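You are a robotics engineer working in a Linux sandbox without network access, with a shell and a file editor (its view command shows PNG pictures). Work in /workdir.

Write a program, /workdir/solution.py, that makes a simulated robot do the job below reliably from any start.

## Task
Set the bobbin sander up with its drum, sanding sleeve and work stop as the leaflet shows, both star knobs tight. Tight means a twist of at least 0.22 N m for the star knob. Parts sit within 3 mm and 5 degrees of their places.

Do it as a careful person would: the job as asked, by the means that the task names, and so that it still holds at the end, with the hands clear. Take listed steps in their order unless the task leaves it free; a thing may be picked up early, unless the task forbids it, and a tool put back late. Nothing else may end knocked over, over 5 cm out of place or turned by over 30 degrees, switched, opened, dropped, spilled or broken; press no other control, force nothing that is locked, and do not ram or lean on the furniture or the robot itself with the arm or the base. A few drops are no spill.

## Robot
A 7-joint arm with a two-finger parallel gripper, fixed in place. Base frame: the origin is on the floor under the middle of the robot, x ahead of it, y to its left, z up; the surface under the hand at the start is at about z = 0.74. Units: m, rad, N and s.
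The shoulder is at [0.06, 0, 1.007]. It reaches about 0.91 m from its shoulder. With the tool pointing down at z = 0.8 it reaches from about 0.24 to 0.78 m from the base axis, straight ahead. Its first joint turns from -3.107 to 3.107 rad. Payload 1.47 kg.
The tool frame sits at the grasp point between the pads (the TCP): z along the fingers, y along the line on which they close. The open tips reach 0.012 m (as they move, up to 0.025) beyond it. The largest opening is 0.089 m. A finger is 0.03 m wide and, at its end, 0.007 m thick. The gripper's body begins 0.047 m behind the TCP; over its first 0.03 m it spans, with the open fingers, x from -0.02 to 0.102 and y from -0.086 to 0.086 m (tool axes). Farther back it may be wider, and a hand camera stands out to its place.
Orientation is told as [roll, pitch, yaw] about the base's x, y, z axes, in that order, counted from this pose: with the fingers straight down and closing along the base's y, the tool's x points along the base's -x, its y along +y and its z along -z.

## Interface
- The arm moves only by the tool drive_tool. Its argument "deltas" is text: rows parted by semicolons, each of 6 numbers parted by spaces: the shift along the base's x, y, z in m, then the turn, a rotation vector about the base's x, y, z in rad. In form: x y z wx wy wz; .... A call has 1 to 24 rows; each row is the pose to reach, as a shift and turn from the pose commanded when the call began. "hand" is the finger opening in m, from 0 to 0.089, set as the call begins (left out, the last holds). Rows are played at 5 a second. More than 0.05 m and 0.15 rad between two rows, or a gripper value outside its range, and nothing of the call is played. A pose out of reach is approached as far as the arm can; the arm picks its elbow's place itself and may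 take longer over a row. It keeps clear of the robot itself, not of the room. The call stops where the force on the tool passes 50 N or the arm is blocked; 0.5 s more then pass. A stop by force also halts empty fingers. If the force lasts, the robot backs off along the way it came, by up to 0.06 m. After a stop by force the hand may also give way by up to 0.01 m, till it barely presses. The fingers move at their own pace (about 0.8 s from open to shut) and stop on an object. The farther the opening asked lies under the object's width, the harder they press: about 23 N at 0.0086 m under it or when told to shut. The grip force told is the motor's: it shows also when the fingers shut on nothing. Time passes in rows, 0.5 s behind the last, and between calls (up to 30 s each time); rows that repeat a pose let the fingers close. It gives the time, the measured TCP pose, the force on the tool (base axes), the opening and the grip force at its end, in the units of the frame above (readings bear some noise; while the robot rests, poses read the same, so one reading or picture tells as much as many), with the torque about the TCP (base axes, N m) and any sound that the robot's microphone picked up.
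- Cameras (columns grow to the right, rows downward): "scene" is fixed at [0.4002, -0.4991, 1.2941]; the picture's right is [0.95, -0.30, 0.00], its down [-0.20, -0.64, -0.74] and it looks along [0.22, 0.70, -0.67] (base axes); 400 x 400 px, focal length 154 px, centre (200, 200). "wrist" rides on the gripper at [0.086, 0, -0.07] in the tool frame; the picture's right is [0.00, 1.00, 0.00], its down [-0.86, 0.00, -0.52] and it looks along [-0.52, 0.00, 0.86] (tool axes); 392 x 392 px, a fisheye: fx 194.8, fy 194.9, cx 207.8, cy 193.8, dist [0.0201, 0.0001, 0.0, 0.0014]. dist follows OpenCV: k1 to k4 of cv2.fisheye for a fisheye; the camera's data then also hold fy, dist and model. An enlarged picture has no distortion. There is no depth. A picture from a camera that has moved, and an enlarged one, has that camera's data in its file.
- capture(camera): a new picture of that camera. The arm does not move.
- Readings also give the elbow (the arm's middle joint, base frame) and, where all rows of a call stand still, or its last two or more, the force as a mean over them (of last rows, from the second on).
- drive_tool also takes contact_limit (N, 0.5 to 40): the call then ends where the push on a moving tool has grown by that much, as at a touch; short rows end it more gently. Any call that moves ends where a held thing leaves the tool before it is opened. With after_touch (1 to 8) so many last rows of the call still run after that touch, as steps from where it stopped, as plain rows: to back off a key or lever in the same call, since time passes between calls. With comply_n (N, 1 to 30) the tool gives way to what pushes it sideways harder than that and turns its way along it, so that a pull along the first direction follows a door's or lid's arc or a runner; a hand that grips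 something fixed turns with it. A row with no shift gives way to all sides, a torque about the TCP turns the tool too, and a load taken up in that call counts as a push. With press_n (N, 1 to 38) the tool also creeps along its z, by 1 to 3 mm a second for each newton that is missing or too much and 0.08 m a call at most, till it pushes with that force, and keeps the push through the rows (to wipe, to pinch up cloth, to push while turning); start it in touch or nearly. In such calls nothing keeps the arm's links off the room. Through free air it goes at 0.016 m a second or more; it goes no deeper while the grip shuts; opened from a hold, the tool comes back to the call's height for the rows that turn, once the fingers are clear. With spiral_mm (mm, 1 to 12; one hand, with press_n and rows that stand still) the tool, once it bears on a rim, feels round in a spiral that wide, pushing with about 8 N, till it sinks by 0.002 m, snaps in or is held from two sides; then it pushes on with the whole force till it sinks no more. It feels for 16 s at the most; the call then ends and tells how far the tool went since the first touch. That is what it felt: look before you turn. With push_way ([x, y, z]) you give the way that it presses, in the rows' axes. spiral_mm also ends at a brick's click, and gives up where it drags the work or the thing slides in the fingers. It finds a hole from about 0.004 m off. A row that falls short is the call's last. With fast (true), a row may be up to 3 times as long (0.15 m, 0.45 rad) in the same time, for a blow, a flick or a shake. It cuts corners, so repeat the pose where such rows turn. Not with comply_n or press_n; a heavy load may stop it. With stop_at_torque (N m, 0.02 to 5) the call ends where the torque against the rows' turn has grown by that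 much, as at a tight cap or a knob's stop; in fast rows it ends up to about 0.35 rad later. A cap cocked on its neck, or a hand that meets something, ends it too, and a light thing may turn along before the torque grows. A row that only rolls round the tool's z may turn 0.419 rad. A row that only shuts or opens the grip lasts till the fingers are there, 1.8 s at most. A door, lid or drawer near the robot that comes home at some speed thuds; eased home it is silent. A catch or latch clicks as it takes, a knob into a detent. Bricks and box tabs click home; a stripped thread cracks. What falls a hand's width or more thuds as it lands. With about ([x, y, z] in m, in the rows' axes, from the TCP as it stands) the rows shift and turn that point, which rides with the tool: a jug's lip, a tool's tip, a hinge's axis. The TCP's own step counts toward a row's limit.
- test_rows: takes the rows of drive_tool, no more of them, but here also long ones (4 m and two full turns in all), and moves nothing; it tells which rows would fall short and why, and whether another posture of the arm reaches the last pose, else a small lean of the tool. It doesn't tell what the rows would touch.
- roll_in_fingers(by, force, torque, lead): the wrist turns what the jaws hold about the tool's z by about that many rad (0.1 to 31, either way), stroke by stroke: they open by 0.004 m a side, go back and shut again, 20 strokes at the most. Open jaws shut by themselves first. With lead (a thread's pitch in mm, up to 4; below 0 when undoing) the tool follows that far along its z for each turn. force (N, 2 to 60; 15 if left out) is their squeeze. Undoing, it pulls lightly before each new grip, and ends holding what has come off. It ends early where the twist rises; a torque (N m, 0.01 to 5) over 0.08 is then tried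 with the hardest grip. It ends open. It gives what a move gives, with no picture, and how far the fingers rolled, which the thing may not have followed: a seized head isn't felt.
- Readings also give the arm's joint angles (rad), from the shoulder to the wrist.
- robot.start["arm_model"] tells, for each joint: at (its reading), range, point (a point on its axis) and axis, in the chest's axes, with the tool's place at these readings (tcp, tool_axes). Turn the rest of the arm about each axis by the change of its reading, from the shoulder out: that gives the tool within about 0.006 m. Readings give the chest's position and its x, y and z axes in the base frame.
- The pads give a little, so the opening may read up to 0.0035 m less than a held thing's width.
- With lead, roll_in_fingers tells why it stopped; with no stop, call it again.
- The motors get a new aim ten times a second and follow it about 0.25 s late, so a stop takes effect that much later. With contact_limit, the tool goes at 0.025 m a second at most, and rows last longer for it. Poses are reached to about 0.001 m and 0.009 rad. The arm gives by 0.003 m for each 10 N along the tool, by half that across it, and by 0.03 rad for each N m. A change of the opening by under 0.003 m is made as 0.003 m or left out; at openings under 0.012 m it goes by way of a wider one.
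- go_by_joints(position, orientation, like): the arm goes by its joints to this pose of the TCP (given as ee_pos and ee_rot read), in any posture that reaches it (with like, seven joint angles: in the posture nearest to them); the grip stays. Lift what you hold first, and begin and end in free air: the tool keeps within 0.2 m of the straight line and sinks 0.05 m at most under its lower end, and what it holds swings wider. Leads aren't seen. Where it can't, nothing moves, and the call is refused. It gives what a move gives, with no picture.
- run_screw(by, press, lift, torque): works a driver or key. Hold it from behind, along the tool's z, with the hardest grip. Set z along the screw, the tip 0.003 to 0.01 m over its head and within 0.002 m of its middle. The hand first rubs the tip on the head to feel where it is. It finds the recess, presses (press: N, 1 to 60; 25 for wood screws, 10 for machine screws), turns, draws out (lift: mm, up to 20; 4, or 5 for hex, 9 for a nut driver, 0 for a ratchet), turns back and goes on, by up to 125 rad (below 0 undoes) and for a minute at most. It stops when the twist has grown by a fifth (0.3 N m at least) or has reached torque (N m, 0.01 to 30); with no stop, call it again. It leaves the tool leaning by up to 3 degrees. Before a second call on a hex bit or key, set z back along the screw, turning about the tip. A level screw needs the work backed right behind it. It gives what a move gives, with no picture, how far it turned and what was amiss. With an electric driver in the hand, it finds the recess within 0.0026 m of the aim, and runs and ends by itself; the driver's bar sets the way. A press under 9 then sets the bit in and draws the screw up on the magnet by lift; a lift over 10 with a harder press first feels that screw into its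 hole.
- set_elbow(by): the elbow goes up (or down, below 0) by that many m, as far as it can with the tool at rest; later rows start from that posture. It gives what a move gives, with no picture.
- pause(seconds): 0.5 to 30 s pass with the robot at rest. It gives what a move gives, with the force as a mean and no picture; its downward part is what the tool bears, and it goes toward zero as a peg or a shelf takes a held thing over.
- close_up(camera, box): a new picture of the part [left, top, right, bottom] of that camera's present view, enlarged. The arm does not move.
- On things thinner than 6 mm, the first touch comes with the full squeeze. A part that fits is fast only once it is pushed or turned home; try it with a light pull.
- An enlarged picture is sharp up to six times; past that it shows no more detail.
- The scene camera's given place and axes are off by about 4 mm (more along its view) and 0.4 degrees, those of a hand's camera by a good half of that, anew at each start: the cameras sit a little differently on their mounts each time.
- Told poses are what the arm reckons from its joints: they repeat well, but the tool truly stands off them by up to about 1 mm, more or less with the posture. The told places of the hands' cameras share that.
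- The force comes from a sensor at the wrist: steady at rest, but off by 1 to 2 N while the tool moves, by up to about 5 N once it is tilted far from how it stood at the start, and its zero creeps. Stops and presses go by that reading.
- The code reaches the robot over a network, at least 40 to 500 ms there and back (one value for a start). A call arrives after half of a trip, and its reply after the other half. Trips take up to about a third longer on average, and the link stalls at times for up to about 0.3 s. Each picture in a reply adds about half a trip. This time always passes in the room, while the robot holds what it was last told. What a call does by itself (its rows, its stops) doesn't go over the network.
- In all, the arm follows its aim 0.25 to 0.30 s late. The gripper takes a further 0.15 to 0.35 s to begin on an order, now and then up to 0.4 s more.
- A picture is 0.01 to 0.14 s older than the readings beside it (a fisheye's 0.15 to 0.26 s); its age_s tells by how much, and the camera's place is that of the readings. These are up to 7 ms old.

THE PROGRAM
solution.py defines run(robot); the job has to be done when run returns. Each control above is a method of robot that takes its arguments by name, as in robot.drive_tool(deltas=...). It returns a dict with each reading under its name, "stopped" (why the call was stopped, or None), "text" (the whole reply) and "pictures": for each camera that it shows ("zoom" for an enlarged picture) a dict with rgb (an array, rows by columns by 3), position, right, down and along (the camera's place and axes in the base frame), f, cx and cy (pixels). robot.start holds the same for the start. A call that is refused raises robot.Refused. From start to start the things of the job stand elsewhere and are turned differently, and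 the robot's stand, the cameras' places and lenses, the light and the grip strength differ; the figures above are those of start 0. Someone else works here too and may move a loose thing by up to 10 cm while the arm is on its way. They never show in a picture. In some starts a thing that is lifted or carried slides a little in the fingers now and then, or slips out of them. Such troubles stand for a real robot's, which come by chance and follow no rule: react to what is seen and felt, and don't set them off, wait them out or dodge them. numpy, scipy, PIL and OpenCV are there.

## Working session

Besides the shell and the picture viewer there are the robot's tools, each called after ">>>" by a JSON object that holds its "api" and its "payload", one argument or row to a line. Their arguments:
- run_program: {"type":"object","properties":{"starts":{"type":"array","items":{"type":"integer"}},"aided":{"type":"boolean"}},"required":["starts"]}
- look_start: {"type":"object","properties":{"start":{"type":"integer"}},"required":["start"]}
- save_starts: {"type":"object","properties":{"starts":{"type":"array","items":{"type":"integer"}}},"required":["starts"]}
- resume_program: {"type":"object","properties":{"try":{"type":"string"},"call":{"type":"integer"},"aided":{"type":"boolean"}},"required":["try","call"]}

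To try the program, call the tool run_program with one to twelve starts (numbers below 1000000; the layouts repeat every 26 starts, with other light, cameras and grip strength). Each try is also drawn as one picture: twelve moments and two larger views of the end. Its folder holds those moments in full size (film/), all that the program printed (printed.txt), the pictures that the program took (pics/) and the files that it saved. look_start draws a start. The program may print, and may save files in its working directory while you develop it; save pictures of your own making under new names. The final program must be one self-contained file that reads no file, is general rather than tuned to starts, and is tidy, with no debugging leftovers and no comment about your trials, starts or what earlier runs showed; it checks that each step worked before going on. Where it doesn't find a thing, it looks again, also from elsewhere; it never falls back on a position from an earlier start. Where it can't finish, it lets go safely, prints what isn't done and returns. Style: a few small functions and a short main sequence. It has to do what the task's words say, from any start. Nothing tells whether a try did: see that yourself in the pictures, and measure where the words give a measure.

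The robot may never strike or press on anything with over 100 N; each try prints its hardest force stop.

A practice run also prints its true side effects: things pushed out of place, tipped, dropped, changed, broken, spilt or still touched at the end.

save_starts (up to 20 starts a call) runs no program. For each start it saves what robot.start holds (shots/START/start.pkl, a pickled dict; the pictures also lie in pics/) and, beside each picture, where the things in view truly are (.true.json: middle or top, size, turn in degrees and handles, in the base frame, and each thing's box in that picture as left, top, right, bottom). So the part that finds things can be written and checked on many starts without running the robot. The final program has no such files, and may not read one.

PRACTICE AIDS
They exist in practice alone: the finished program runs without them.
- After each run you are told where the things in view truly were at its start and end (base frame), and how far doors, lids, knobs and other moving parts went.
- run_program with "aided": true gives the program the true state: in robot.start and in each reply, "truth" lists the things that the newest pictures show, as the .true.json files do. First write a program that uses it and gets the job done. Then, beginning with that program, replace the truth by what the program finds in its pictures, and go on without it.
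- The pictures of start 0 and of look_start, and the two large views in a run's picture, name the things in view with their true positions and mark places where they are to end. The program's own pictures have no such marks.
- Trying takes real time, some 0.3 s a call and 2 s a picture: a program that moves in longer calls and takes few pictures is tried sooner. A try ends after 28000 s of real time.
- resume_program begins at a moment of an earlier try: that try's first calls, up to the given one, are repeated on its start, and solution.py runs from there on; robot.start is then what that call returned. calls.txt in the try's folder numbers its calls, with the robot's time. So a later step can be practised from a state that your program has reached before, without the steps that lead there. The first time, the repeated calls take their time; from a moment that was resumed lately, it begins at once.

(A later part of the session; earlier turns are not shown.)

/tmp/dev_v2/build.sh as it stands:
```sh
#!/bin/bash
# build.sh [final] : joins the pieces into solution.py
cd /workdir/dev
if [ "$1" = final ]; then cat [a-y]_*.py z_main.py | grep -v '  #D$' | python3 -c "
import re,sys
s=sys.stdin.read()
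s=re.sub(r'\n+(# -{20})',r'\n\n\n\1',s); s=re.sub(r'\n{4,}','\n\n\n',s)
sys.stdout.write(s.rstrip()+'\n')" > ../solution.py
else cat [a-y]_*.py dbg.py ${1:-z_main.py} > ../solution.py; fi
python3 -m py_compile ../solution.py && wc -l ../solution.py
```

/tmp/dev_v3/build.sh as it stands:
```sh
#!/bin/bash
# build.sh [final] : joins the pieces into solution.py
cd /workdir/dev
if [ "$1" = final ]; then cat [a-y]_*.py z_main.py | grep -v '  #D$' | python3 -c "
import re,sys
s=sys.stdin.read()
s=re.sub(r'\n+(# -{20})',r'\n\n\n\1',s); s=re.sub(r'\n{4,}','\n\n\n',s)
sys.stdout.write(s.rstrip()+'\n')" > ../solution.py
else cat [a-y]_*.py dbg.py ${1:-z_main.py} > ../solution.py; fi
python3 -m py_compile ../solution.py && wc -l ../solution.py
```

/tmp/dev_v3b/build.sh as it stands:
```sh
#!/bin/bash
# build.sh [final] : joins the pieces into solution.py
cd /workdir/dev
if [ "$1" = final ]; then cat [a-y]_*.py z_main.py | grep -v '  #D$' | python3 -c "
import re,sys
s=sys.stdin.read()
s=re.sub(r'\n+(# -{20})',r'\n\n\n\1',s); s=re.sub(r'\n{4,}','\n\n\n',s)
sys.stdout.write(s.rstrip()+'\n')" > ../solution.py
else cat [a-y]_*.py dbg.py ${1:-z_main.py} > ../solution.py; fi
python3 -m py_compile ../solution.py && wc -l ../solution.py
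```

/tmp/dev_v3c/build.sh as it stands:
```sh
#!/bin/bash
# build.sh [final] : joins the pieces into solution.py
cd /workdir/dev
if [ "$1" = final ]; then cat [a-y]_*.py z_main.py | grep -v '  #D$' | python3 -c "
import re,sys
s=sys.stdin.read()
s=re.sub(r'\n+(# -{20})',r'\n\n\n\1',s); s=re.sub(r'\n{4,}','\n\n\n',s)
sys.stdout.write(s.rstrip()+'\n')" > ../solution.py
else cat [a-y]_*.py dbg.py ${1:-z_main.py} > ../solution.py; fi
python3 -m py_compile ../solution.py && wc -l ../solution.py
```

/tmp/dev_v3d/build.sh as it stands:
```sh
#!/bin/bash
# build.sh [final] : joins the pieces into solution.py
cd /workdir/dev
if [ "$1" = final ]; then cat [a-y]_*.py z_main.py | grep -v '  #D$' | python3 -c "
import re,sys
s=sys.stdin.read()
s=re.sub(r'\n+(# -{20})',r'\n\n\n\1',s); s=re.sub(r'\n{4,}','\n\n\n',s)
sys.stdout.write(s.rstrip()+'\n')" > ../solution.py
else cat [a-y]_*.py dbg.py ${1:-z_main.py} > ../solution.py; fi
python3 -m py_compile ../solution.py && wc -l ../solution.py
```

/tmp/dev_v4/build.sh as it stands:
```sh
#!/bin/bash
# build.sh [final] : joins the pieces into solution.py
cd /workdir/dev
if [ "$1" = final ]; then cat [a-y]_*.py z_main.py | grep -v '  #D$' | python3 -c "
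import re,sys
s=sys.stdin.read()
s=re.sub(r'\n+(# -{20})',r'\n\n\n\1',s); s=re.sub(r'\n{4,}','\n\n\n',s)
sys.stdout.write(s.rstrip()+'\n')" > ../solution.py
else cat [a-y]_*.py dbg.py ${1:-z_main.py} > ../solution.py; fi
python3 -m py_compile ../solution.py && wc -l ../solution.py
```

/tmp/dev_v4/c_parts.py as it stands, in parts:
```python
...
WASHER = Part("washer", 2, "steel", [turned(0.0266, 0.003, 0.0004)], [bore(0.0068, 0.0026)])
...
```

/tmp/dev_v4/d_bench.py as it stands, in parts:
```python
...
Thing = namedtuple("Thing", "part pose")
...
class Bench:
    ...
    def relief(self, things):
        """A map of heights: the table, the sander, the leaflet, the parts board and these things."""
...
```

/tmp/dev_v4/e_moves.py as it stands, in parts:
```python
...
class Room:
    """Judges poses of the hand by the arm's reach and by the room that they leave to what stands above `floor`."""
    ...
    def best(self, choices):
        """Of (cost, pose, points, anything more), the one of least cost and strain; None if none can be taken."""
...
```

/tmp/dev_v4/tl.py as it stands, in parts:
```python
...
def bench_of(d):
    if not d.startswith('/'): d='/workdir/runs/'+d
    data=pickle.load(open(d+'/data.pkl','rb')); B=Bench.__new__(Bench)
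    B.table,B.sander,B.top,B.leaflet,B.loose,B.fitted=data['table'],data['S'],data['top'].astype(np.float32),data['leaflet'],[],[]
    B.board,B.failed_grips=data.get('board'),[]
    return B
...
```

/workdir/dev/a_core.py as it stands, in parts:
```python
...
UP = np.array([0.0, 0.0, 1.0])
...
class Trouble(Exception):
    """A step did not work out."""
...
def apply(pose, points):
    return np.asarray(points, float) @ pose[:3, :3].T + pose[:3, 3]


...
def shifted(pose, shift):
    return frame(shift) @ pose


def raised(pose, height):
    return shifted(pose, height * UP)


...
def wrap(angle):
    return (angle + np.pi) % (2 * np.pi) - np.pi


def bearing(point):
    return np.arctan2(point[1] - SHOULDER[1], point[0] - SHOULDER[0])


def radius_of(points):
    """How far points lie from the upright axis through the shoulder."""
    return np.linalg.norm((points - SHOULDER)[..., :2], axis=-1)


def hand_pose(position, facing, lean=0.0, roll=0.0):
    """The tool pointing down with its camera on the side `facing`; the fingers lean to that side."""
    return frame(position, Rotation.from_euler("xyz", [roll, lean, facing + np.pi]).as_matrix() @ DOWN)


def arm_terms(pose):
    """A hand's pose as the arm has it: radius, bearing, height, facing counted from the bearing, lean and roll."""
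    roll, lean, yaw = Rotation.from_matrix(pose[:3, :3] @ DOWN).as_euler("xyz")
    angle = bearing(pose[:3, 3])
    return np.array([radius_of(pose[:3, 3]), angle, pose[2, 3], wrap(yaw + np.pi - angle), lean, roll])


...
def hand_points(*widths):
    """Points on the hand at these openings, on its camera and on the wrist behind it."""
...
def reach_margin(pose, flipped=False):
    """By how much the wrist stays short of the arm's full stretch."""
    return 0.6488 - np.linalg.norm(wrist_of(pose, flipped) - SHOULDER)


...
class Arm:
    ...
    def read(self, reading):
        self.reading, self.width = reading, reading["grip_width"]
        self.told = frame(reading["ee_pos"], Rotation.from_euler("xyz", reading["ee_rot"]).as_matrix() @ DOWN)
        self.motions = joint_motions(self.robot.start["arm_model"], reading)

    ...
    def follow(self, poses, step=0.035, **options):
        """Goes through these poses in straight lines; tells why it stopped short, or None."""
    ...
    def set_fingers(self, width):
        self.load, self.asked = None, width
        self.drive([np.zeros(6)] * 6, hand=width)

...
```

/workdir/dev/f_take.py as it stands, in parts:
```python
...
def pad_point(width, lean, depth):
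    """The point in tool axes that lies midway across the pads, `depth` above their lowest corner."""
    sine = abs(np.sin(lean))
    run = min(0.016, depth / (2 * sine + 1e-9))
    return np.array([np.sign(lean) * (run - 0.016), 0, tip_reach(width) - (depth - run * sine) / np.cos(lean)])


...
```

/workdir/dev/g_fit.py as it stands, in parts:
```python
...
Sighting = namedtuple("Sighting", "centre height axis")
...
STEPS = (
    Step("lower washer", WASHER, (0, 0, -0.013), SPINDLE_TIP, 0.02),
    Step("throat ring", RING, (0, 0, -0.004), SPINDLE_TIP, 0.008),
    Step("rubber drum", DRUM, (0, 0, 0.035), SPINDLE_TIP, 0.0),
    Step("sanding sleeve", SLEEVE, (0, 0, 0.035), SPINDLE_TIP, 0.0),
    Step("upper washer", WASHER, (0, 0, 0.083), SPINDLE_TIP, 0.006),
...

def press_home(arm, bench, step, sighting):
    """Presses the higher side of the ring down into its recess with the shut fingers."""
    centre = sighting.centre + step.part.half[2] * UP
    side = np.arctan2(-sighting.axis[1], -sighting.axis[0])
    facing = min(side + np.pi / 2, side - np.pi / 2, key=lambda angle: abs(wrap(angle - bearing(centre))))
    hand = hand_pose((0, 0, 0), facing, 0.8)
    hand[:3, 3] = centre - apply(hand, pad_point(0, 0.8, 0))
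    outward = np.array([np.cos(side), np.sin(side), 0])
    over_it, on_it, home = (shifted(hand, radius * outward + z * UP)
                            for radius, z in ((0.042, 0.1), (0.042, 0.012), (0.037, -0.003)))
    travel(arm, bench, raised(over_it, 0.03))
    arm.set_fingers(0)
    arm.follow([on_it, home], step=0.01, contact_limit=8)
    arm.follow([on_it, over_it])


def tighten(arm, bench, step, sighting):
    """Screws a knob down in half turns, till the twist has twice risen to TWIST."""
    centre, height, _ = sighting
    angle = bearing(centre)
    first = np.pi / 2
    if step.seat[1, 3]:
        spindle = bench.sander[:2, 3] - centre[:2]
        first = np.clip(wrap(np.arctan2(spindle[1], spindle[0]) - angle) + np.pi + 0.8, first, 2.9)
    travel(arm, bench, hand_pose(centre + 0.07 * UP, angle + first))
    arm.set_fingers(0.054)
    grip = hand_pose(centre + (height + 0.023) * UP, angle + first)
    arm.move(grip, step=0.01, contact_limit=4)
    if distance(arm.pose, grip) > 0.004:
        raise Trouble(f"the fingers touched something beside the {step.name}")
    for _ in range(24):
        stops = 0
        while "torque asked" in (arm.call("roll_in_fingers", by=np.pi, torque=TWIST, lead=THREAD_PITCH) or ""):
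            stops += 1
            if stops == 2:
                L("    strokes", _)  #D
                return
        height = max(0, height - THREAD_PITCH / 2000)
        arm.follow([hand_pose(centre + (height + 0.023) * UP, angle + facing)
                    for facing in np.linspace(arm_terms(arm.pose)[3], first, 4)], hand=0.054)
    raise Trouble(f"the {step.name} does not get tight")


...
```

View /tmp/a.png

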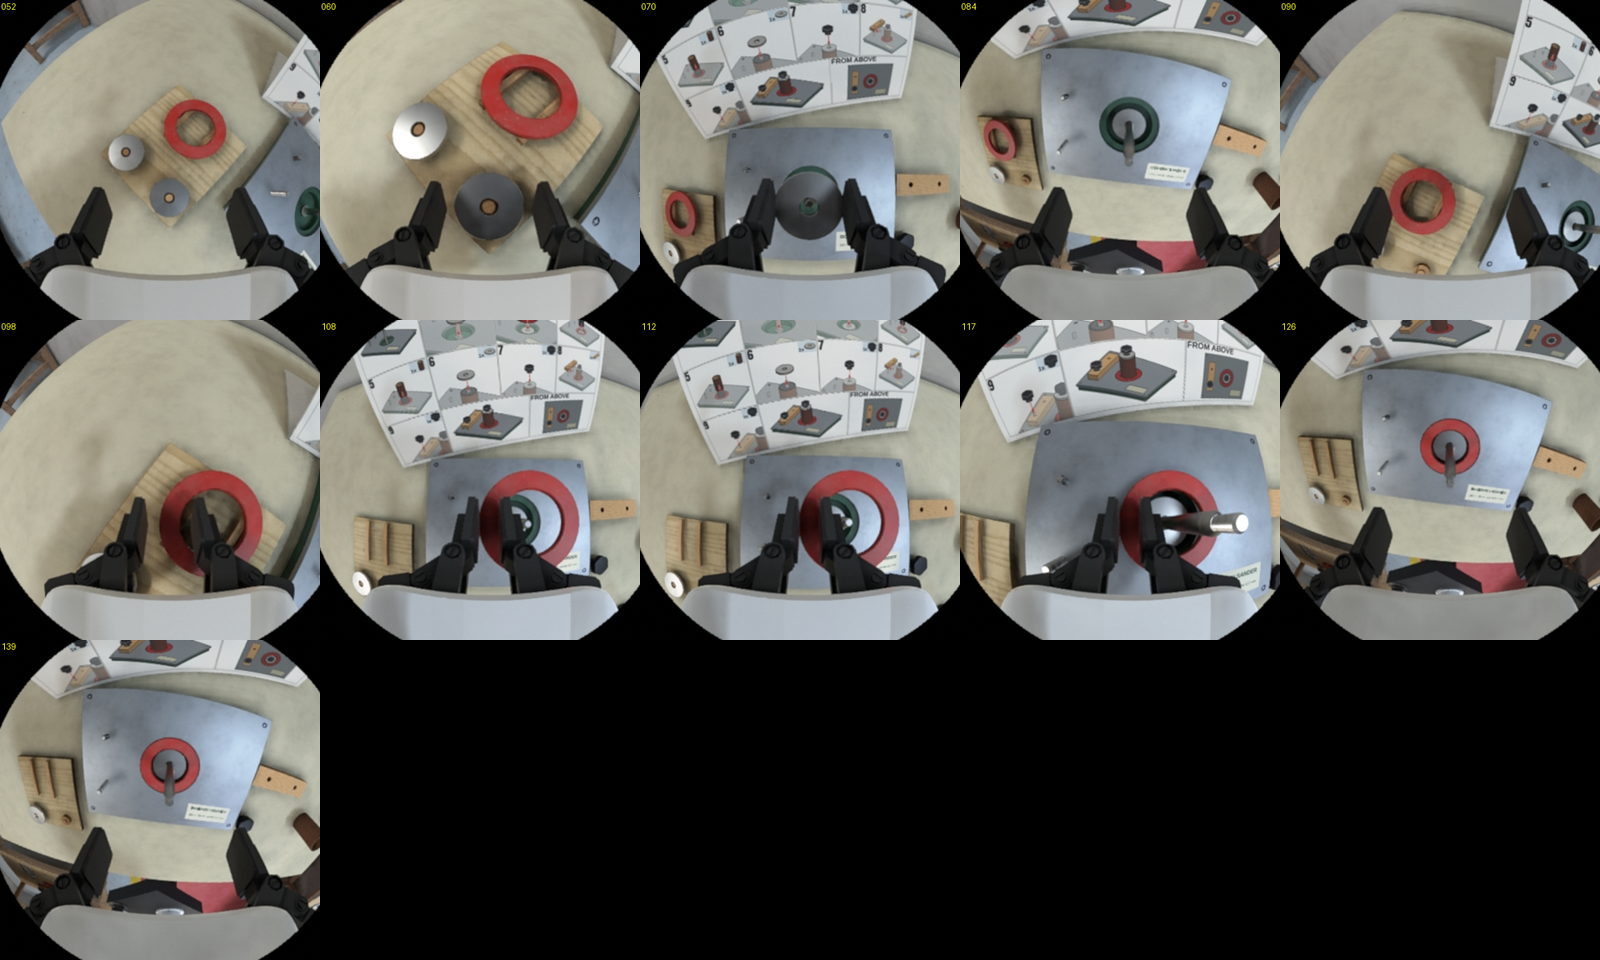

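```bash
cd /workdir; cat > /tmp/v8.py <<'E'
exec(open('/workdir/dev/tl.py').read())
lay={}
for d in sorted(glob.glob('/workdir/runs/0[3-6]*')):
    if os.path.exists(d+'/data.pkl'):
        try: lay[int(d.split('start')[1])%26]=bench_of(d)
        except Exception as e: pass
print(len(lay))
for k,B in sorted(lay.items()):
    centre=B.sander[:3,3]; out=0; new=[]
    room=Room(B.relief([]),centre[2])
    for side in np.arange(24)*np.pi/12+0.05:
        facing = min(side + np.pi / 2, side - np.pi / 2, key=lambda angle: abs(wrap(angle - bearing(centre))))
        outward = np.array([np.cos(side), np.sin(side), 0])
        hand = hand_pose((0, 0, 0), facing, 0.8); hand[:3, 3] = centre - apply(hand, pad_point(0, 0.8, 0))
        out+=min(reach_margin(shifted(hand,0.042*outward+z*UP)) for z in (0,0.13))<0.002
        ch=[]
        for turn in np.arange(24)*np.pi/12:
            hand = hand_pose((0, 0, 0), side+turn, 0.8); hand[:3, 3] = centre + 0.037*outward - apply(hand, pad_point(0, 0.8, 0))
            ch.append((2*abs(np.cos(turn)),raised(hand,0.003),hand_points(0),turn))
        b=room.best(ch)
        new.append((99,0) if b is None else (round(abs(wrap(b[3]))/np.pi*12)-6,min(reach_margin(shifted(b[1],0.005*outward+z*UP)) for z in (0,0.13))))
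    print(k,round(float(radius_of(centre)),3),'out of reach',out,'new',sorted(set(n[0] for n in new)),sum(n[0]!=0 for n in new),round(min(n[1] for n in new),3))
E
python3 /tmp/v8.py
```

```text
26
0 0.507 out of reach 0 new [0, 1] 6 0.114
1 0.613 out of reach 0 new [0, 1] 5 0.025
2 0.546 out of reach 0 new [0, 1] 1 0.092
3 0.545 out of reach 0 new [0, 1] 5 0.091
4 0.496 out of reach 0 new [0, 1] 2 0.121
5 0.549 out of reach 0 new [0, 1] 7 0.057
6 0.612 out of reach 0 new [0, 1] 7 0.025
7 0.507 out of reach 0 new [0, 1] 4 0.105
8 0.546 out of reach 0 new [0, 1] 6 0.118
9 0.507 out of reach 0 new [0, 1] 4 0.077
10 0.631 out of reach 0 new [0, 1] 5 0.005
11 0.538 out of reach 0 new [0, 1] 1 0.047
12 0.548 out of reach 0 new [0, 1] 2 0.108
13 0.507 out of reach 0 new [0, 1] 3 0.15
14 0.546 out of reach 0 new [0, 1] 5 0.054
15 0.671 out of reach 1 new [0, 1] 5 -0.002
16 0.556 out of reach 0 new [0, 1] 3 0.063
17 0.616 out of reach 0 new [0, 1] 2 0.039
18 0.548 out of reach 0 new [0, 1] 5 0.057
19 0.615 out of reach 0 new [0, 1] 7 0.024
20 0.604 out of reach 0 new [0, 1] 3 0.066
21 0.507 out of reach 0 new [0, 1] 3 0.065
22 0.499 out of reach 0 new [0, 1] 7 0.126
23 0.548 out of reach 0 new [0, 1] 3 0.042
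24 0.539 out of reach 0 new [0, 1] 9 0.119
25 0.546 out of reach 0 new [0, 1] 1 0.077
```

```bash
cd /workdir; python3 - <<'E'
s=open('dev/g_fit.py').read()
a=s.index('def press_home'); b=s.index('def tighten')
s=s[:a]+'''def press_home(arm, bench, step, sighting):
    """Presses the higher side of the ring down into its recess with the shut fingers, best leaning along the rim."""
    side = np.arctan2(-sighting.axis[1], -sighting.axis[0])
    outward = np.array([np.cos(side), np.sin(side), 0])
    spot = sighting.centre + 0.037 * outward + (step.part.half[2] + 0.003) * UP
    room, choices = Room(bench.relief(bench.fitted), spot[2]), []
    for turn in np.arange(24) * np.pi / 12:
        hand = hand_pose((0, 0, 0), side + turn, 0.8)
        hand[:3, 3] = spot - apply(hand, pad_point(0, 0.8, 0))
        strain = room.strain(shifted(hand, 0.02 * outward + 0.13 * UP), hand_points(0))
        choices.append((4 * abs(np.cos(turn)) + strain, hand, hand_points(0)))
    best = room.best(choices)
    if best is None:
        raise Trouble(f"the hand cannot get at the {step.name}")
    on_it = shifted(best[1], 0.005 * outward + 0.009 * UP)
    travel(arm, bench, raised(on_it, 0.12))
    arm.set_fingers(0)
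    arm.follow([on_it, raised(best[1], -0.006)], step=0.01, contact_limit=8)
    arm.follow([on_it, raised(on_it, 0.09)])


'''+s[b:]
open('dev/g_fit.py','w').write(s)
E
cat > /tmp/v8.py <<'E'
exec(open('/workdir/dev/tl.py').read())
import types,collections
lay={}
for d in sorted(glob.glob('/workdir/runs/0[3-6]*')):
    if os.path.exists(d+'/data.pkl'):
        try: lay[int(d.split('start')[1])%26]=bench_of(d)
        except Exception as e: pass
for k,B in sorted(lay.items()):
    centre=B.sander[:3,3]; res=[]
    B.fitted=[Thing(WASHER,B.sander@STEPS[0].seat)]
    for side in np.arange(24)*np.pi/12+0.05:
        poses=[]
        def travel(arm,b,p): poses.append(p)
        arm=types.SimpleNamespace(set_fingers=lambda w:0,follow=lambda ps,**k:poses.extend(ps))
        press_home(arm,B,STEPS[1],Sighting(centre-0.004*UP,0,-np.array([np.cos(side),np.sin(side),-9])))
        t=arm_terms(poses[2]); turn=abs(wrap(t[3]+t[1]-side))
        tip=apply(poses[2],pad_point(0,0.8,0))-centre
        res.append((round(turn/np.pi*12)-6,min(reach_margin(p) for p in poses),abs(t[3]),np.hypot(*tip[:2]),tip[2]))
    R=np.array(res); print(k,dict(collections.Counter(R[:,0].astype(int).tolist())),R[:,1].min().round(3),R[:,2].max().round(2),R[0,3:]*1000)
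E
python3 /tmp/v8.py
```

```text
0 {0: 20, 1: 4} 0.15 1.68 [37. -3.]
1 {0: 22, 1: 2} 0.044 1.63 [37. -3.]
2 {0: 23, 1: 1} 0.092 1.61 [37. -3.]
3 {0: 21, 1: 3} 0.104 1.55 [37. -3.]
4 {0: 24} 0.121 1.71 [37. -3.]
5 {0: 19, 1: 5} 0.106 1.52 [37. -3.]
6 {0: 22, 1: 2} 0.043 1.63 [37. -3.]
7 {0: 20, 1: 4} 0.105 1.74 [37. -3.]
8 {0: 21, 1: 3} 0.12 1.47 [37. -3.]
9 {0: 21, 1: 3} 0.077 1.91 [37. -3.]
10 {0: 22, 1: 2} 0.03 1.52 [37. -3.]
11 {0: 23, 1: 1} 0.047 1.91 [37. -3.]
12 {0: 23, 1: 1} 0.108 1.65 [37. -3.]
13 {0: 22, 1: 2} 0.15 1.5 [37. -3.]
14 {0: 21, 1: 3} 0.059 1.8 [37. -3.]
15 {0: 19, -1: 2, 1: 3} 0.047 1.47 [37. -3.]
16 {0: 22, 1: 2} 0.063 1.72 [37. -3.]
17 {0: 22, 1: 2} 0.039 1.55 [37. -3.]
18 {0: 21, 1: 3} 0.106 1.52 [37. -3.]
19 {0: 21, 1: 3} 0.026 1.82 [37. -3.]
20 {0: 22, 1: 2} 0.066 1.46 [37. -3.]
21 {0: 21, 1: 3} 0.065 1.98 [37. -3.]
22 {0: 19, 1: 5} 0.129 1.65 [37. -3.]
23 {0: 21, 1: 3} 0.042 1.88 [37. -3.]
24 {0: 18, 1: 6} 0.121 1.77 [37. -3.]
25 {0: 23, 1: 1} 0.077 1.71 [37. -3.]
```

```bash
cd /workdir; dev/build.sh; python3 -c "import ast;ast.parse(open('solution.py').read())"; df -h /workdir | tail -1; du -sh runs
```

```text
1711 ../solution.py
/dev/vda        252G   13G   70G  15% /
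11G	runs
```

>>> {"api": "run_program", "payload": {
  "starts": [56,67,100,101,102,103,104,105,106,107,108,109],
  "aided": true
}}

```text
start 56: the program ran to its end; ended at 1195 s after 510 calls; force stops 0; side effects: none; picture: runs/066_start56/film.png
truly, at the start (base frame, m): drum washer middle [0.55, 0.322, 0.765], turned -114.0 degrees; throat ring middle [0.62, 0.242, 0.766], turned -114.0 degrees; rubber drum middle [0.491, -0.248, 0.785], turned -89.0 degrees; sanding sleeve middle [0.372, -0.453, 0.785], turned -53.0 degrees; drum washer middle [0.514, 0.242, 0.765], turned -114.0 degrees; work stop middle [0.661, -0.258, 0.751], turned 13.0 degrees; star knob middle [0.343, -0.3, 0.753], turned 113.0 degrees; star knob middle [0.594, -0.502, 0.753], turned -176.0 degrees
truly, at the end (base frame, m): drum washer middle [0.555, -0.04, 0.849], turned -163.0 degrees; throat ring middle [0.554, -0.04, 0.762], turned -129.0 degrees; sanding sleeve middle [0.556, -0.04, 0.801], turned 7.0 degrees; work stop middle [0.554, 0.061, 0.777], turned 90.0 degrees; star knob middle [0.555, -0.04, 0.865], turned 147.0 degrees; star knob middle [0.517, 0.06, 0.801], turned -135.0 degrees; parts board middle [0.582, 0.26, 0.753], turned -114.0 degrees; leaflet middle [0.837, 0.044, 0.873], turned -91.0 degrees
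Trying again, as the stud's star knob needs another hold.
The sander is set up.

start 67: the program ran to its end; ended at 1202 s after 513 calls; force stops 0; side effects: none; picture: runs/066_start67/film.png
truly, at the start (base frame, m): drum washer middle [0.136, 0.648, 0.765], turned -45.0 degrees; throat ring middle [0.236, 0.684, 0.766], turned -45.0 degrees; rubber drum middle [0.474, 0.168, 0.785], turned -70.0 degrees; sanding sleeve middle [0.657, 0.221, 0.785], turned -95.0 degrees; drum washer middle [0.198, 0.585, 0.765], turned -45.0 degrees; work stop middle [0.618, 0.393, 0.751], turned -137.0 degrees; star knob middle [0.51, 0.349, 0.753], turned 110.0 degrees; star knob middle [0.752, 0.157, 0.753], turned -137.0 degrees
truly, at the end (base frame, m): drum washer middle [0.456, 0.541, 0.849], turned -82.0 degrees; throat ring middle [0.456, 0.541, 0.762], turned -60.0 degrees; sanding sleeve middle [0.457, 0.541, 0.801], turned -69.0 degrees; work stop middle [0.385, 0.612, 0.777], turned -45.0 degrees; star knob middle [0.456, 0.541, 0.865], turned 79.0 degrees; star knob middle [0.359, 0.585, 0.801], turned -61.0 degrees; parts board middle [0.206, 0.655, 0.753], turned -45.0 degrees; leaflet middle [0.605, 0.732, 0.873], turned -32.0 degrees
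Trying again, as the star knob is not seen between the fingers.
The sander is set up.

start 100: the program did not end by itself; ended at 48 s after 38 calls; force stops 0; side effects: none; picture: runs/066_start100/film.png
truly, at the start (base frame, m): drum washer middle [0.422, 0.356, 0.765], turned -101.0 degrees; throat ring middle [0.509, 0.295, 0.766], turned -101.0 degrees; rubber drum middle [0.628, -0.391, 0.785], turned 171.0 degrees; sanding sleeve middle [0.375, -0.071, 0.785], turned -162.0 degrees; drum washer middle [0.406, 0.269, 0.765], turned -101.0 degrees; work stop middle [0.64, -0.16, 0.751], turned 95.0 degrees; star knob middle [0.616, -0.301, 0.753], turned 85.0 degrees; star knob middle [0.307, -0.201, 0.753], turned -178.0 degrees
truly, at the end (base frame, m): drum washer middle [0.422, 0.356, 0.765], turned -101.0 degrees; throat ring middle [0.509, 0.295, 0.766], turned -101.0 degrees; rubber drum middle [0.628, -0.391, 0.785], turned 171.0 degrees; sanding sleeve middle [0.375, -0.071, 0.785], turned -162.0 degrees; drum washer middle [0.406, 0.269, 0.765], turned -101.0 degrees; work stop middle [0.64, -0.16, 0.751], turned 95.0 degrees; star knob middle [0.616, -0.301, 0.753], turned 85.0 degrees; star knob middle [0.307, -0.201, 0.753], turned -178.0 degrees; parts board middle [0.467, 0.303, 0.753], turned -101.0 degrees

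start 101: the program ran to its end; ended at 1123 s after 436 calls; force stops 0; side effects: none; picture: runs/066_start101/film.png
truly, at the start (base frame, m): drum washer middle [0.437, 0.356, 0.765], turned -93.0 degrees; throat ring middle [0.532, 0.307, 0.766], turned -93.0 degrees; rubber drum middle [0.424, -0.128, 0.785], turned -177.0 degrees; sanding sleeve middle [0.769, -0.312, 0.785], turned -119.0 degrees; drum washer middle [0.433, 0.268, 0.765], turned -93.0 degrees; work stop middle [0.722, -0.23, 0.751], turned 93.0 degrees; star knob middle [0.541, -0.281, 0.753], turned 15.0 degrees; star knob middle [0.591, -0.118, 0.753], turned 160.0 degrees; parts board middle [0.489, 0.309, 0.753], turned -93.0 degrees
truly, at the end (base frame, m): drum washer middle [0.605, 0.06, 0.849], turned -114.0 degrees; throat ring middle [0.605, 0.06, 0.762], turned -102.0 degrees; sanding sleeve middle [0.605, 0.06, 0.801], turned -98.0 degrees; work stop middle [0.605, 0.16, 0.777], turned 90.0 degrees; star knob middle [0.567, 0.16, 0.801], turned 75.0 degrees; star knob middle [0.605, 0.06, 0.865], turned -154.0 degrees; parts board middle [0.489, 0.309, 0.753], turned -93.0 degrees; leaflet middle [0.828, 0.112, 0.873], turned -95.0 degrees
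The sander is set up.

start 102: the program ran to its end; ended at 1347 s after 517 calls; force stops 0; side effects: none; picture: runs/066_start102/film.png
truly, at the start (base frame, m): drum washer middle [0.503, 0.572, 0.765], turned -117.0 degrees; throat ring middle [0.57, 0.49, 0.766], turned -117.0 degrees; rubber drum middle [0.723, -0.108, 0.785], turned 111.0 degrees; sanding sleeve middle [0.473, -0.001, 0.785], turned 54.0 degrees; drum washer middle [0.463, 0.494, 0.765], turned -117.0 degrees; work stop middle [0.363, 0.179, 0.751], turned 15.0 degrees; star knob middle [0.602, -0.121, 0.753], turned 152.0 degrees; star knob middle [0.354, -0.011, 0.753], turned 40.0 degrees
truly, at the end (base frame, m): drum washer middle [0.555, 0.21, 0.849], turned -124.0 degrees; throat ring middle [0.555, 0.21, 0.762], turned -154.0 degrees; sanding sleeve middle [0.555, 0.21, 0.801], turned 75.0 degrees; work stop middle [0.555, 0.31, 0.777], turned -90.0 degrees; star knob middle [0.555, 0.21, 0.865], turned 174.0 degrees; star knob middle [0.517, 0.31, 0.801], turned 153.0 degrees; parts board middle [0.532, 0.509, 0.753], turned -117.0 degrees; leaflet middle [0.803, 0.198, 0.873], turned -80.0 degrees
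Trying again, as the star knob is not seen between the fingers.
Trying again, as the spindle's star knob needs another hold.
The sander is set up.

start 103: the program ran to its end; ended at 1170 s after 477 calls; force stops 0; side effects: none; picture: runs/066_start103/film.png
truly, at the start (base frame, m): drum washer middle [0.507, 0.294, 0.765], turned -112.0 degrees; throat ring middle [0.58, 0.217, 0.766], turned -112.0 degrees; rubber drum middle [0.715, -0.315, 0.785], turned 29.0 degrees; sanding sleeve middle [0.428, -0.193, 0.785], turned -113.0 degrees; drum washer middle [0.474, 0.212, 0.765], turned -112.0 degrees; work stop middle [0.512, -0.359, 0.751], turned -102.0 degrees; star knob middle [0.352, -0.408, 0.753], turned 15.0 degrees; star knob middle [0.74, -0.432, 0.753], turned 49.0 degrees
truly, at the end (base frame, m): drum washer middle [0.605, -0.04, 0.849], turned -161.0 degrees; throat ring middle [0.605, -0.04, 0.762], turned -151.0 degrees; sanding sleeve middle [0.605, -0.04, 0.801], turned -82.0 degrees; work stop middle [0.605, 0.061, 0.777], turned -90.0 degrees; star knob middle [0.605, -0.04, 0.865], turned 26.0 degrees; star knob middle [0.567, 0.06, 0.801], turned 49.0 degrees; parts board middle [0.541, 0.233, 0.753], turned -112.0 degrees; leaflet middle [0.859, 0.013, 0.873], turned -99.0 degrees
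Trying again, as the spindle's star knob needs another hold.
The sander is set up.

start 104: the program ran to its end; ended at 1333 s after 576 calls; force stops 0; side effects: none; picture: runs/066_start104/film.png
truly, at the start (base frame, m): drum washer middle [0.473, 0.403, 0.765], turned -76.0 degrees; throat ring middle [0.578, 0.384, 0.766], turned -76.0 degrees; rubber drum middle [0.727, -0.179, 0.785], turned 9.0 degrees; sanding sleeve middle [0.584, -0.315, 0.785], turned -165.0 degrees; drum washer middle [0.495, 0.317, 0.765], turned -76.0 degrees; work stop middle [0.4, -0.166, 0.751], turned -55.0 degrees; star knob middle [0.384, -0.321, 0.753], turned -101.0 degrees; star knob middle [0.514, -0.067, 0.753], turned 74.0 degrees
truly, at the end (base frame, m): drum washer middle [0.555, 0.11, 0.849], turned -85.0 degrees; throat ring middle [0.555, 0.11, 0.762], turned -82.0 degrees; sanding sleeve middle [0.555, 0.111, 0.801], turned -114.0 degrees; work stop middle [0.555, 0.211, 0.777], turned -90.0 degrees; star knob middle [0.517, 0.21, 0.801], turned -48.0 degrees; star knob middle [0.555, 0.11, 0.865], turned -4.0 degrees; parts board middle [0.537, 0.373, 0.753], turned -76.0 degrees; leaflet middle [0.781, 0.144, 0.873], turned -94.0 degrees
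Trying again, as the washer slipped out of the fingers.
Trying again, as the throat ring slipped out of the fingers.
Trying again, as the rubber drum slipped out of the fingers.
The sander is set up.

start 105: the program ran to its end; ended at 1181 s after 490 calls; force stops 0; side effects: none; picture: runs/066_start105/film.png
truly, at the start (base frame, m): drum washer middle [0.192, 0.592, 0.765], turned -35.0 degrees; throat ring middle [0.284, 0.647, 0.766], turned -35.0 degrees; rubber drum middle [0.709, 0.283, 0.785], turned -36.0 degrees; sanding sleeve middle [0.769, 0.203, 0.785], turned 159.0 degrees; drum washer middle [0.265, 0.542, 0.765], turned -35.0 degrees; work stop middle [0.766, 0.398, 0.751], turned -126.0 degrees; star knob middle [0.659, 0.096, 0.753], turned 6.0 degrees; star knob middle [0.634, 0.173, 0.753], turned 115.0 degrees; parts board middle [0.259, 0.612, 0.753], turned -35.0 degrees
truly, at the end (base frame, m): drum washer middle [0.492, 0.435, 0.849], turned -86.0 degrees; throat ring middle [0.491, 0.435, 0.762], turned -75.0 degrees; sanding sleeve middle [0.492, 0.435, 0.801], turned -176.0 degrees; work stop middle [0.42, 0.506, 0.777], turned -45.0 degrees; star knob middle [0.394, 0.479, 0.801], turned 59.0 degrees; star knob middle [0.491, 0.435, 0.865], turned 74.0 degrees; parts board middle [0.26, 0.612, 0.753], turned -35.0 degrees; leaflet middle [0.647, 0.719, 0.873], turned -47.0 degrees
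Trying again, as the work stop needs another hold.
The sander is set up.

start 106: the program did not end by itself; ended at 57 s after 39 calls; force stops 0; side effects: none; picture: runs/066_start106/film.png
truly, at the start (base frame, m): drum washer middle [0.482, 0.308, 0.765], turned -84.0 degrees; throat ring middle [0.582, 0.274, 0.766], turned -84.0 degrees; rubber drum middle [0.493, -0.353, 0.785], turned -114.0 degrees; sanding sleeve middle [0.58, -0.323, 0.785], turned 146.0 degrees; drum washer middle [0.49, 0.22, 0.765], turned -84.0 degrees; work stop middle [0.558, -0.209, 0.751], turned -61.0 degrees; star knob middle [0.698, -0.247, 0.753], turned 90.0 degrees; star knob middle [0.4, -0.198, 0.753], turned 94.0 degrees; parts board middle [0.54, 0.27, 0.753], turned -84.0 degrees
truly, at the end (base frame, m): drum washer middle [0.482, 0.308, 0.765], turned -84.0 degrees; throat ring middle [0.582, 0.274, 0.766], turned -84.0 degrees; rubber drum middle [0.493, -0.353, 0.785], turned -114.0 degrees; sanding sleeve middle [0.58, -0.323, 0.785], turned 146.0 degrees; drum washer middle [0.49, 0.22, 0.765], turned -84.0 degrees; work stop middle [0.558, -0.209, 0.751], turned -61.0 degrees; star knob middle [0.698, -0.247, 0.753], turned 90.0 degrees; star knob middle [0.4, -0.198, 0.753], turned 94.0 degrees; parts board middle [0.54, 0.27, 0.753], turned -84.0 degrees

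start 107: the program ran to its end; ended at 1097 s after 425 calls; force stops 0; side effects: none; picture: runs/066_start107/film.png
truly, at the start (base frame, m): drum washer middle [0.416, 0.299, 0.765], turned -72.0 degrees; throat ring middle [0.522, 0.287, 0.766], turned -72.0 degrees; rubber drum middle [0.76, -0.233, 0.785], turned -102.0 degrees; sanding sleeve middle [0.351, -0.28, 0.785], turned -73.0 degrees; drum washer middle [0.442, 0.216, 0.765], turned -72.0 degrees; work stop middle [0.604, -0.212, 0.751], turned 120.0 degrees; star knob middle [0.606, -0.333, 0.753], turned 123.0 degrees; star knob middle [0.495, -0.307, 0.753], turned -20.0 degrees; parts board middle [0.481, 0.274, 0.753], turned -72.0 degrees
truly, at the end (base frame, m): drum washer middle [0.605, 0.01, 0.849], turned -54.0 degrees; throat ring middle [0.605, 0.01, 0.762], turned -122.0 degrees; sanding sleeve middle [0.606, 0.01, 0.801], turned -42.0 degrees; work stop middle [0.605, 0.111, 0.777], turned 90.0 degrees; star knob middle [0.567, 0.11, 0.801], turned -169.0 degrees; star knob middle [0.605, 0.01, 0.865], turned -33.0 degrees; parts board middle [0.481, 0.274, 0.753], turned -72.0 degrees; leaflet middle [0.853, 0.109, 0.873], turned -73.0 degrees
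The sander is set up.

start 108: the program ran to its end; ended at 1266 s after 564 calls; force stops 0; side effects: none; picture: runs/066_start108/film.png
truly, at the start (base frame, m): drum washer middle [0.55, 0.322, 0.765], turned -114.0 degrees; throat ring middle [0.62, 0.242, 0.766], turned -114.0 degrees; rubber drum middle [0.492, -0.248, 0.785], turned -89.0 degrees; sanding sleeve middle [0.373, -0.453, 0.785], turned -53.0 degrees; drum washer middle [0.514, 0.242, 0.765], turned -114.0 degrees; work stop middle [0.661, -0.258, 0.751], turned 13.0 degrees; star knob middle [0.343, -0.3, 0.753], turned 113.0 degrees; star knob middle [0.594, -0.502, 0.753], turned -176.0 degrees; parts board middle [0.581, 0.26, 0.753], turned -114.0 degrees
truly, at the end (base frame, m): throat ring middle [0.555, -0.04, 0.762], turned -133.0 degrees; sanding sleeve middle [0.556, -0.04, 0.801], turned 8.0 degrees; drum washer middle [0.555, -0.04, 0.849], turned -163.0 degrees; work stop middle [0.555, 0.06, 0.777], turned 90.0 degrees; star knob middle [0.555, -0.04, 0.865], turned 31.0 degrees; star knob middle [0.517, 0.06, 0.801], turned -133.0 degrees; parts board middle [0.581, 0.26, 0.753], turned -114.0 degrees; leaflet middle [0.837, 0.044, 0.873], turned -91.0 degrees
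Trying again, as the star knob is not seen between the fingers.
Trying again, as the spindle's star knob needs another hold.
Trying again, as the stud's star knob needs another hold.
The sander is set up.

start 109: the program ran to its end; ended at 1127 s after 420 calls; force stops 0; side effects: none; picture: runs/066_start109/film.png
truly, at the start (base frame, m): drum washer middle [0.559, 0.409, 0.765], turned -104.0 degrees; throat ring middle [0.643, 0.343, 0.766], turned -104.0 degrees; rubber drum middle [0.45, -0.333, 0.785], turned 119.0 degrees; sanding sleeve middle [0.836, -0.247, 0.785], turned 67.0 degrees; drum washer middle [0.538, 0.323, 0.765], turned -104.0 degrees; work stop middle [0.567, -0.131, 0.751], turned -112.0 degrees; star knob middle [0.635, -0.33, 0.753], turned 126.0 degrees; star knob middle [0.44, -0.212, 0.753], turned -13.0 degrees; parts board middle [0.601, 0.353, 0.753], turned -104.0 degrees
truly, at the end (base frame, m): drum washer middle [0.605, 0.06, 0.849], turned -122.0 degrees; throat ring middle [0.605, 0.06, 0.762], turned 168.0 degrees; sanding sleeve middle [0.605, 0.061, 0.801], turned 107.0 degrees; work stop middle [0.606, 0.16, 0.777], turned -90.0 degrees; star knob middle [0.567, 0.16, 0.801], turned -168.0 degrees; star knob middle [0.605, 0.06, 0.865], turned -34.0 degrees; parts board middle [0.601, 0.353, 0.753], turned -104.0 degrees; leaflet middle [0.892, 0.164, 0.873], turned -93.0 degrees
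The sander is set up.
```

```bash
cd /workdir; for s in 100 106; do echo == $s; ls -la --time-style=full-iso runs/066_start$s | head -30; cat runs/066_start$s/printed.txt | tail; tail -n 4 runs/066_start$s/calls.txt; tail -n 5 runs/066_start$s/log.txt | cut -c1-200; done; free -m
```

```text
== 100
total 3412
drwxr-xr-x   4 agent agent   4096 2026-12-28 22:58:20.839307712 +0000 .
drwxr-xr-x 219 agent agent  12288 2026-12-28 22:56:30.727312657 +0000 ..
-rw-r--r--   1 agent agent    665 1970-01-01 00:00:00.000000000 +0000 calls.txt
drwxr-xr-x   2 agent agent   4096 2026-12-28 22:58:20.535307725 +0000 film
-rw-r--r--   1 agent agent 979859 1970-01-01 00:00:00.000000000 +0000 film.png
-rw-r--r--   1 agent agent   6846 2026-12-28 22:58:10.523308175 +0000 log.txt
-rw-r--r--   1 agent agent 234610 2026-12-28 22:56:27.716146248 +0000 pic004.pkl
-rw-r--r--   1 agent agent 239584 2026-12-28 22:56:32.615312572 +0000 pic008.pkl
-rw-r--r--   1 agent agent 235399 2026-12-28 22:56:35.131312459 +0000 pic012.pkl
-rw-r--r--   1 agent agent 239220 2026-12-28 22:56:37.087312371 +0000 pic015.pkl
-rw-r--r--   1 agent agent 229301 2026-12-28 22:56:40.328216335 +0000 pic019.pkl
-rw-r--r--   1 agent agent 240713 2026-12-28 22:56:42.820775916 +0000 pic022.pkl
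-rw-r--r--   1 agent agent 243884 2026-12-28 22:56:45.235826432 +0000 pic026.pkl
-rw-r--r--   1 agent agent 234763 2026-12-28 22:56:47.724952772 +0000 pic030.pkl
-rw-r--r--   1 agent agent 235628 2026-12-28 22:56:50.037088902 +0000 pic034.pkl
-rw-r--r--   1 agent agent 236193 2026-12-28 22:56:52.424239318 +0000 pic038.pkl
drwxr-xr-x   2 agent agent   4096 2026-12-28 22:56:52.288216885 +0000 pics
-rw-r--r--   1 agent agent      0 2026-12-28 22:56:22.703313017 +0000 printed.txt
-rw-r--r--   1 agent agent  85125 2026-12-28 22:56:22.359756707 +0000 solution.py
35 45.7 s drive_tool
36 46.8 s pause
37 47.8 s pause
38 47.9 s capture
    spot work stop [ 0.6446 -0.1666  0.759 ] 0.0 0.52 0.54
    spot sanding sleeve [ 0.375  -0.0705  0.7848] 1.0 0.94 0.96
    spot rubber drum [ 0.628  -0.3916  0.785 ] 1.0 0.87 1.0
    spot star knob [ 0.6163 -0.3013  0.7535] 1.0 1.0 1.0
    spot star knob [ 0.3073 -0.2011  0.7535] 1.0 1.0 1.0
== 106
total 3620
drwxr-xr-x   4 agent agent    4096 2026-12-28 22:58:04.927308426 +0000 .
drwxr-xr-x 219 agent agent   12288 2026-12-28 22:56:30.727312657 +0000 ..
-rw-r--r--   1 agent agent     682 1970-01-01 00:00:00.000000000 +0000 calls.txt
drwxr-xr-x   2 agent agent    4096 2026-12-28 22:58:04.719308436 +0000 film
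-rw-r--r--   1 agent agent 1011991 1970-01-01 00:00:00.000000000 +0000 film.png
-rw-r--r--   1 agent agent    6338 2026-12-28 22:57:47.235309221 +0000 log.txt
-rw-r--r--   1 agent agent  253401 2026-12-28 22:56:34.975312466 +0000 pic004.pkl
-rw-r--r--   1 agent agent  256556 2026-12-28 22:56:39.677321461 +0000 pic008.pkl
-rw-r--r--   1 agent agent  263694 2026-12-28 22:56:42.641541892 +0000 pic012.pkl
-rw-r--r--   1 agent agent  254512 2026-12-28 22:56:45.395081765 +0000 pic016.pkl
-rw-r--r--   1 agent agent  249269 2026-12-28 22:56:48.234283503 +0000 pic019.pkl
-rw-r--r--   1 agent agent  258249 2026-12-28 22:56:51.697164295 +0000 pic023.pkl
-rw-r--r--   1 agent agent  257679 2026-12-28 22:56:54.468663233 +0000 pic027.pkl
-rw-r--r--   1 agent agent  255986 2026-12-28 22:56:57.397237684 +0000 pic031.pkl
-rw-r--r--   1 agent agent  252616 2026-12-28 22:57:00.137384697 +0000 pic035.pkl
-rw-r--r--   1 agent agent  249494 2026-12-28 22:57:02.818624228 +0000 pic039.pkl
drwxr-xr-x   2 agent agent    4096 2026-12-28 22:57:02.667330957 +0000 pics
-rw-r--r--   1 agent agent       0 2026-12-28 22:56:30.428543474 +0000 printed.txt
-rw-r--r--   1 agent agent   85125 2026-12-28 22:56:30.064746982 +0000 solution.py
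36 54.3 s drive_tool
37 55.5 s pause
38 56.8 s pause
39 57.1 s capture
    spot work stop [ 0.5568 -0.2083  0.751 ] 1.0 0.74 0.72
    spot work stop [ 0.5561 -0.1997  0.759 ] 0.0 0.58 0.44
    spot sanding sleeve [ 0.5792 -0.3232  0.7848] 1.0 0.95 0.99
    spot rubber drum [ 0.4917 -0.3523  0.785 ] 1.0 0.99 1.0
    spot star knob [ 0.697  -0.2455  0.7535] 1.0 0.99 1.0
               total        used        free      shared  buff/cache   available
Mem:            3984         441        3128          13         694        3543
Swap:              0           0           0
```

```bash
cd /workdir; sed -n 58,155p dev/b_sander.py
```

```text
STUD_TIP = np.array([-HOLE_SPACING / 2, 0.1, 0.037])
PIN_TIP = np.array([HOLE_SPACING / 2, 0.1, 0.016])


def spot_sander(view, table):
    """The rough pose of the sander from its green well and grey plate; None if it is not in view."""
    green, plate = colour_map(view, table, "green"), colour_map(view, table, "plate")
    spots = grid(np.arange(-0.1, 0.9, 0.004), np.arange(-0.6, 0.8, 0.004), [TABLE_Z + PLATE_HEIGHT])
    well = np.r_[circle(0.02, count=8), circle(0.04, count=16)]
    score = (view.sample(green, spots[:, None] + well).mean(1)
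             * view.sample(plate, spots[:, None] + circle(0.055, count=16)).mean(1))
    if score.max() < 0.3:
        return None
    centre = spots[score > 0.9 * score.max()].mean(0)
    rim = np.r_[grid([-1, 1], np.linspace(-1, 1, 15), [0]), grid(np.linspace(-1, 1, 11), [-1, 1], [0])]

    def match(pose):
        inner, outer = (view.sample(plate, apply(pose, rim * np.r_[PLATE_HALF + gap, 0])).mean()
                        for gap in (-0.005, 0.008))
        return inner - outer

    return max((frame(centre, (bearing(centre) + yaw) * UP) for yaw in np.arange(-1.57, 1.57, 0.015)), key=match)


def find_screws(view, sander, reach=0.006):
    """The corner screws that the view shows near their expected places, as (screw, ray in camera axes)."""
    cell = 0.0004
    steps = np.arange(-17, 18) * cell
    disc = ramp(np.hypot(*np.meshgrid(steps, steps)), 0.0036, 0.0048).astype(np.float32)
    half = 17 + int(reach / cell)
    steps = np.arange(-half, half + 1) * cell
    found = []
    for screw in SCREWS:
        patch = view.sample(view.rgb, apply(sander, screw + grid(steps, steps, [0.0]))).mean(1)
        score = cv2.matchTemplate(patch.reshape(len(steps), -1), disc, cv2.TM_CCOEFF_NORMED)
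        i, j = np.unravel_index(score.argmax(), score.shape)
        if score[i, j] > 0.72 and 0 < min(i, j) and max(i, j) < len(score) - 1:
            peak = np.array([i + summit(*score[i - 1:i + 2, j]), j + summit(*score[i, j - 1:j + 2])])
            spot = apply(sander, screw + np.r_[(peak - len(score) // 2) * cell, 0])
            found.append((screw, apply(inverse(view.pose), spot)))
    return found


def summit(before, peak, after):
    """Where a parabola through three equally spaced values peaks, counted from the middle one."""
    return 0.5 * (before - after) / np.minimum(before - 2 * peak + after, -1e-9)


def screw_misses(camera, sander, screws):
    """By how many millimetres the camera's rays pass the screws."""
    misses = []
    for screw, ray in screws:
        local = apply(inverse(camera) @ sander, screw)
        misses.extend(1000 * np.cross(local, ray / np.linalg.norm(ray)))
    return misses


def calibrate(views, table):
    """Fits the errors of the arm and its camera, and the sander's pose, to the screws in several views; None if too
    few are seen."""
    guesses = [guess for guess in (spot_sander(view, table) for view in views[::2]) if guess is not None]
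    rough = max(guesses, key=lambda guess: sum(len(find_screws(view, guess, 0.014)) for view in views))
    usual = np.r_[[0.002] * 7, [0.003] * 3, [0.008] * 3]

    def adopt(x):
        for view in views:
            view.correct(x[:13])
        return nudged(rough, np.r_[x[13:15], 0, 0, 0, x[15]])

    def misses(x, sightings):
        sander = adopt(x)
        seen = [screw_misses(view.pose, sander, screws) for view, screws in zip(views, sightings)]
        return np.r_[np.concatenate(seen) / 0.3, x[:13] / usual]

    x = np.zeros(16)
    for reach in (0.014, 0.007, 0.004):
        sander = adopt(x)
        sightings = [find_screws(view, sander, reach) for view in views]
        if sum(len(screws) >= 2 for screws in sightings) < 4:
            return None
        x = least_squares(misses, x, x_scale=0.001, loss="soft_l1", args=(sightings,)).x
    return x[:13], adopt(x)


def sander_in(view, sander):
    """The sander's pose as one view has it, which takes out the arm's own errors in this posture."""
    screws = find_screws(view, sander)

    def misses(x):
        return np.r_[np.array(screw_misses(view.pose, nudged(sander, np.r_[x[:3], 0, 0, x[3]]), screws)) / 0.2,
                     x / (0.001, 0.001, 0.0005, 0.004)]

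    x = least_squares(misses, np.zeros(4), x_scale=0.001, loss="soft_l1").x
    return nudged(sander, np.r_[x[:3], 0, 0, x[3]])
```

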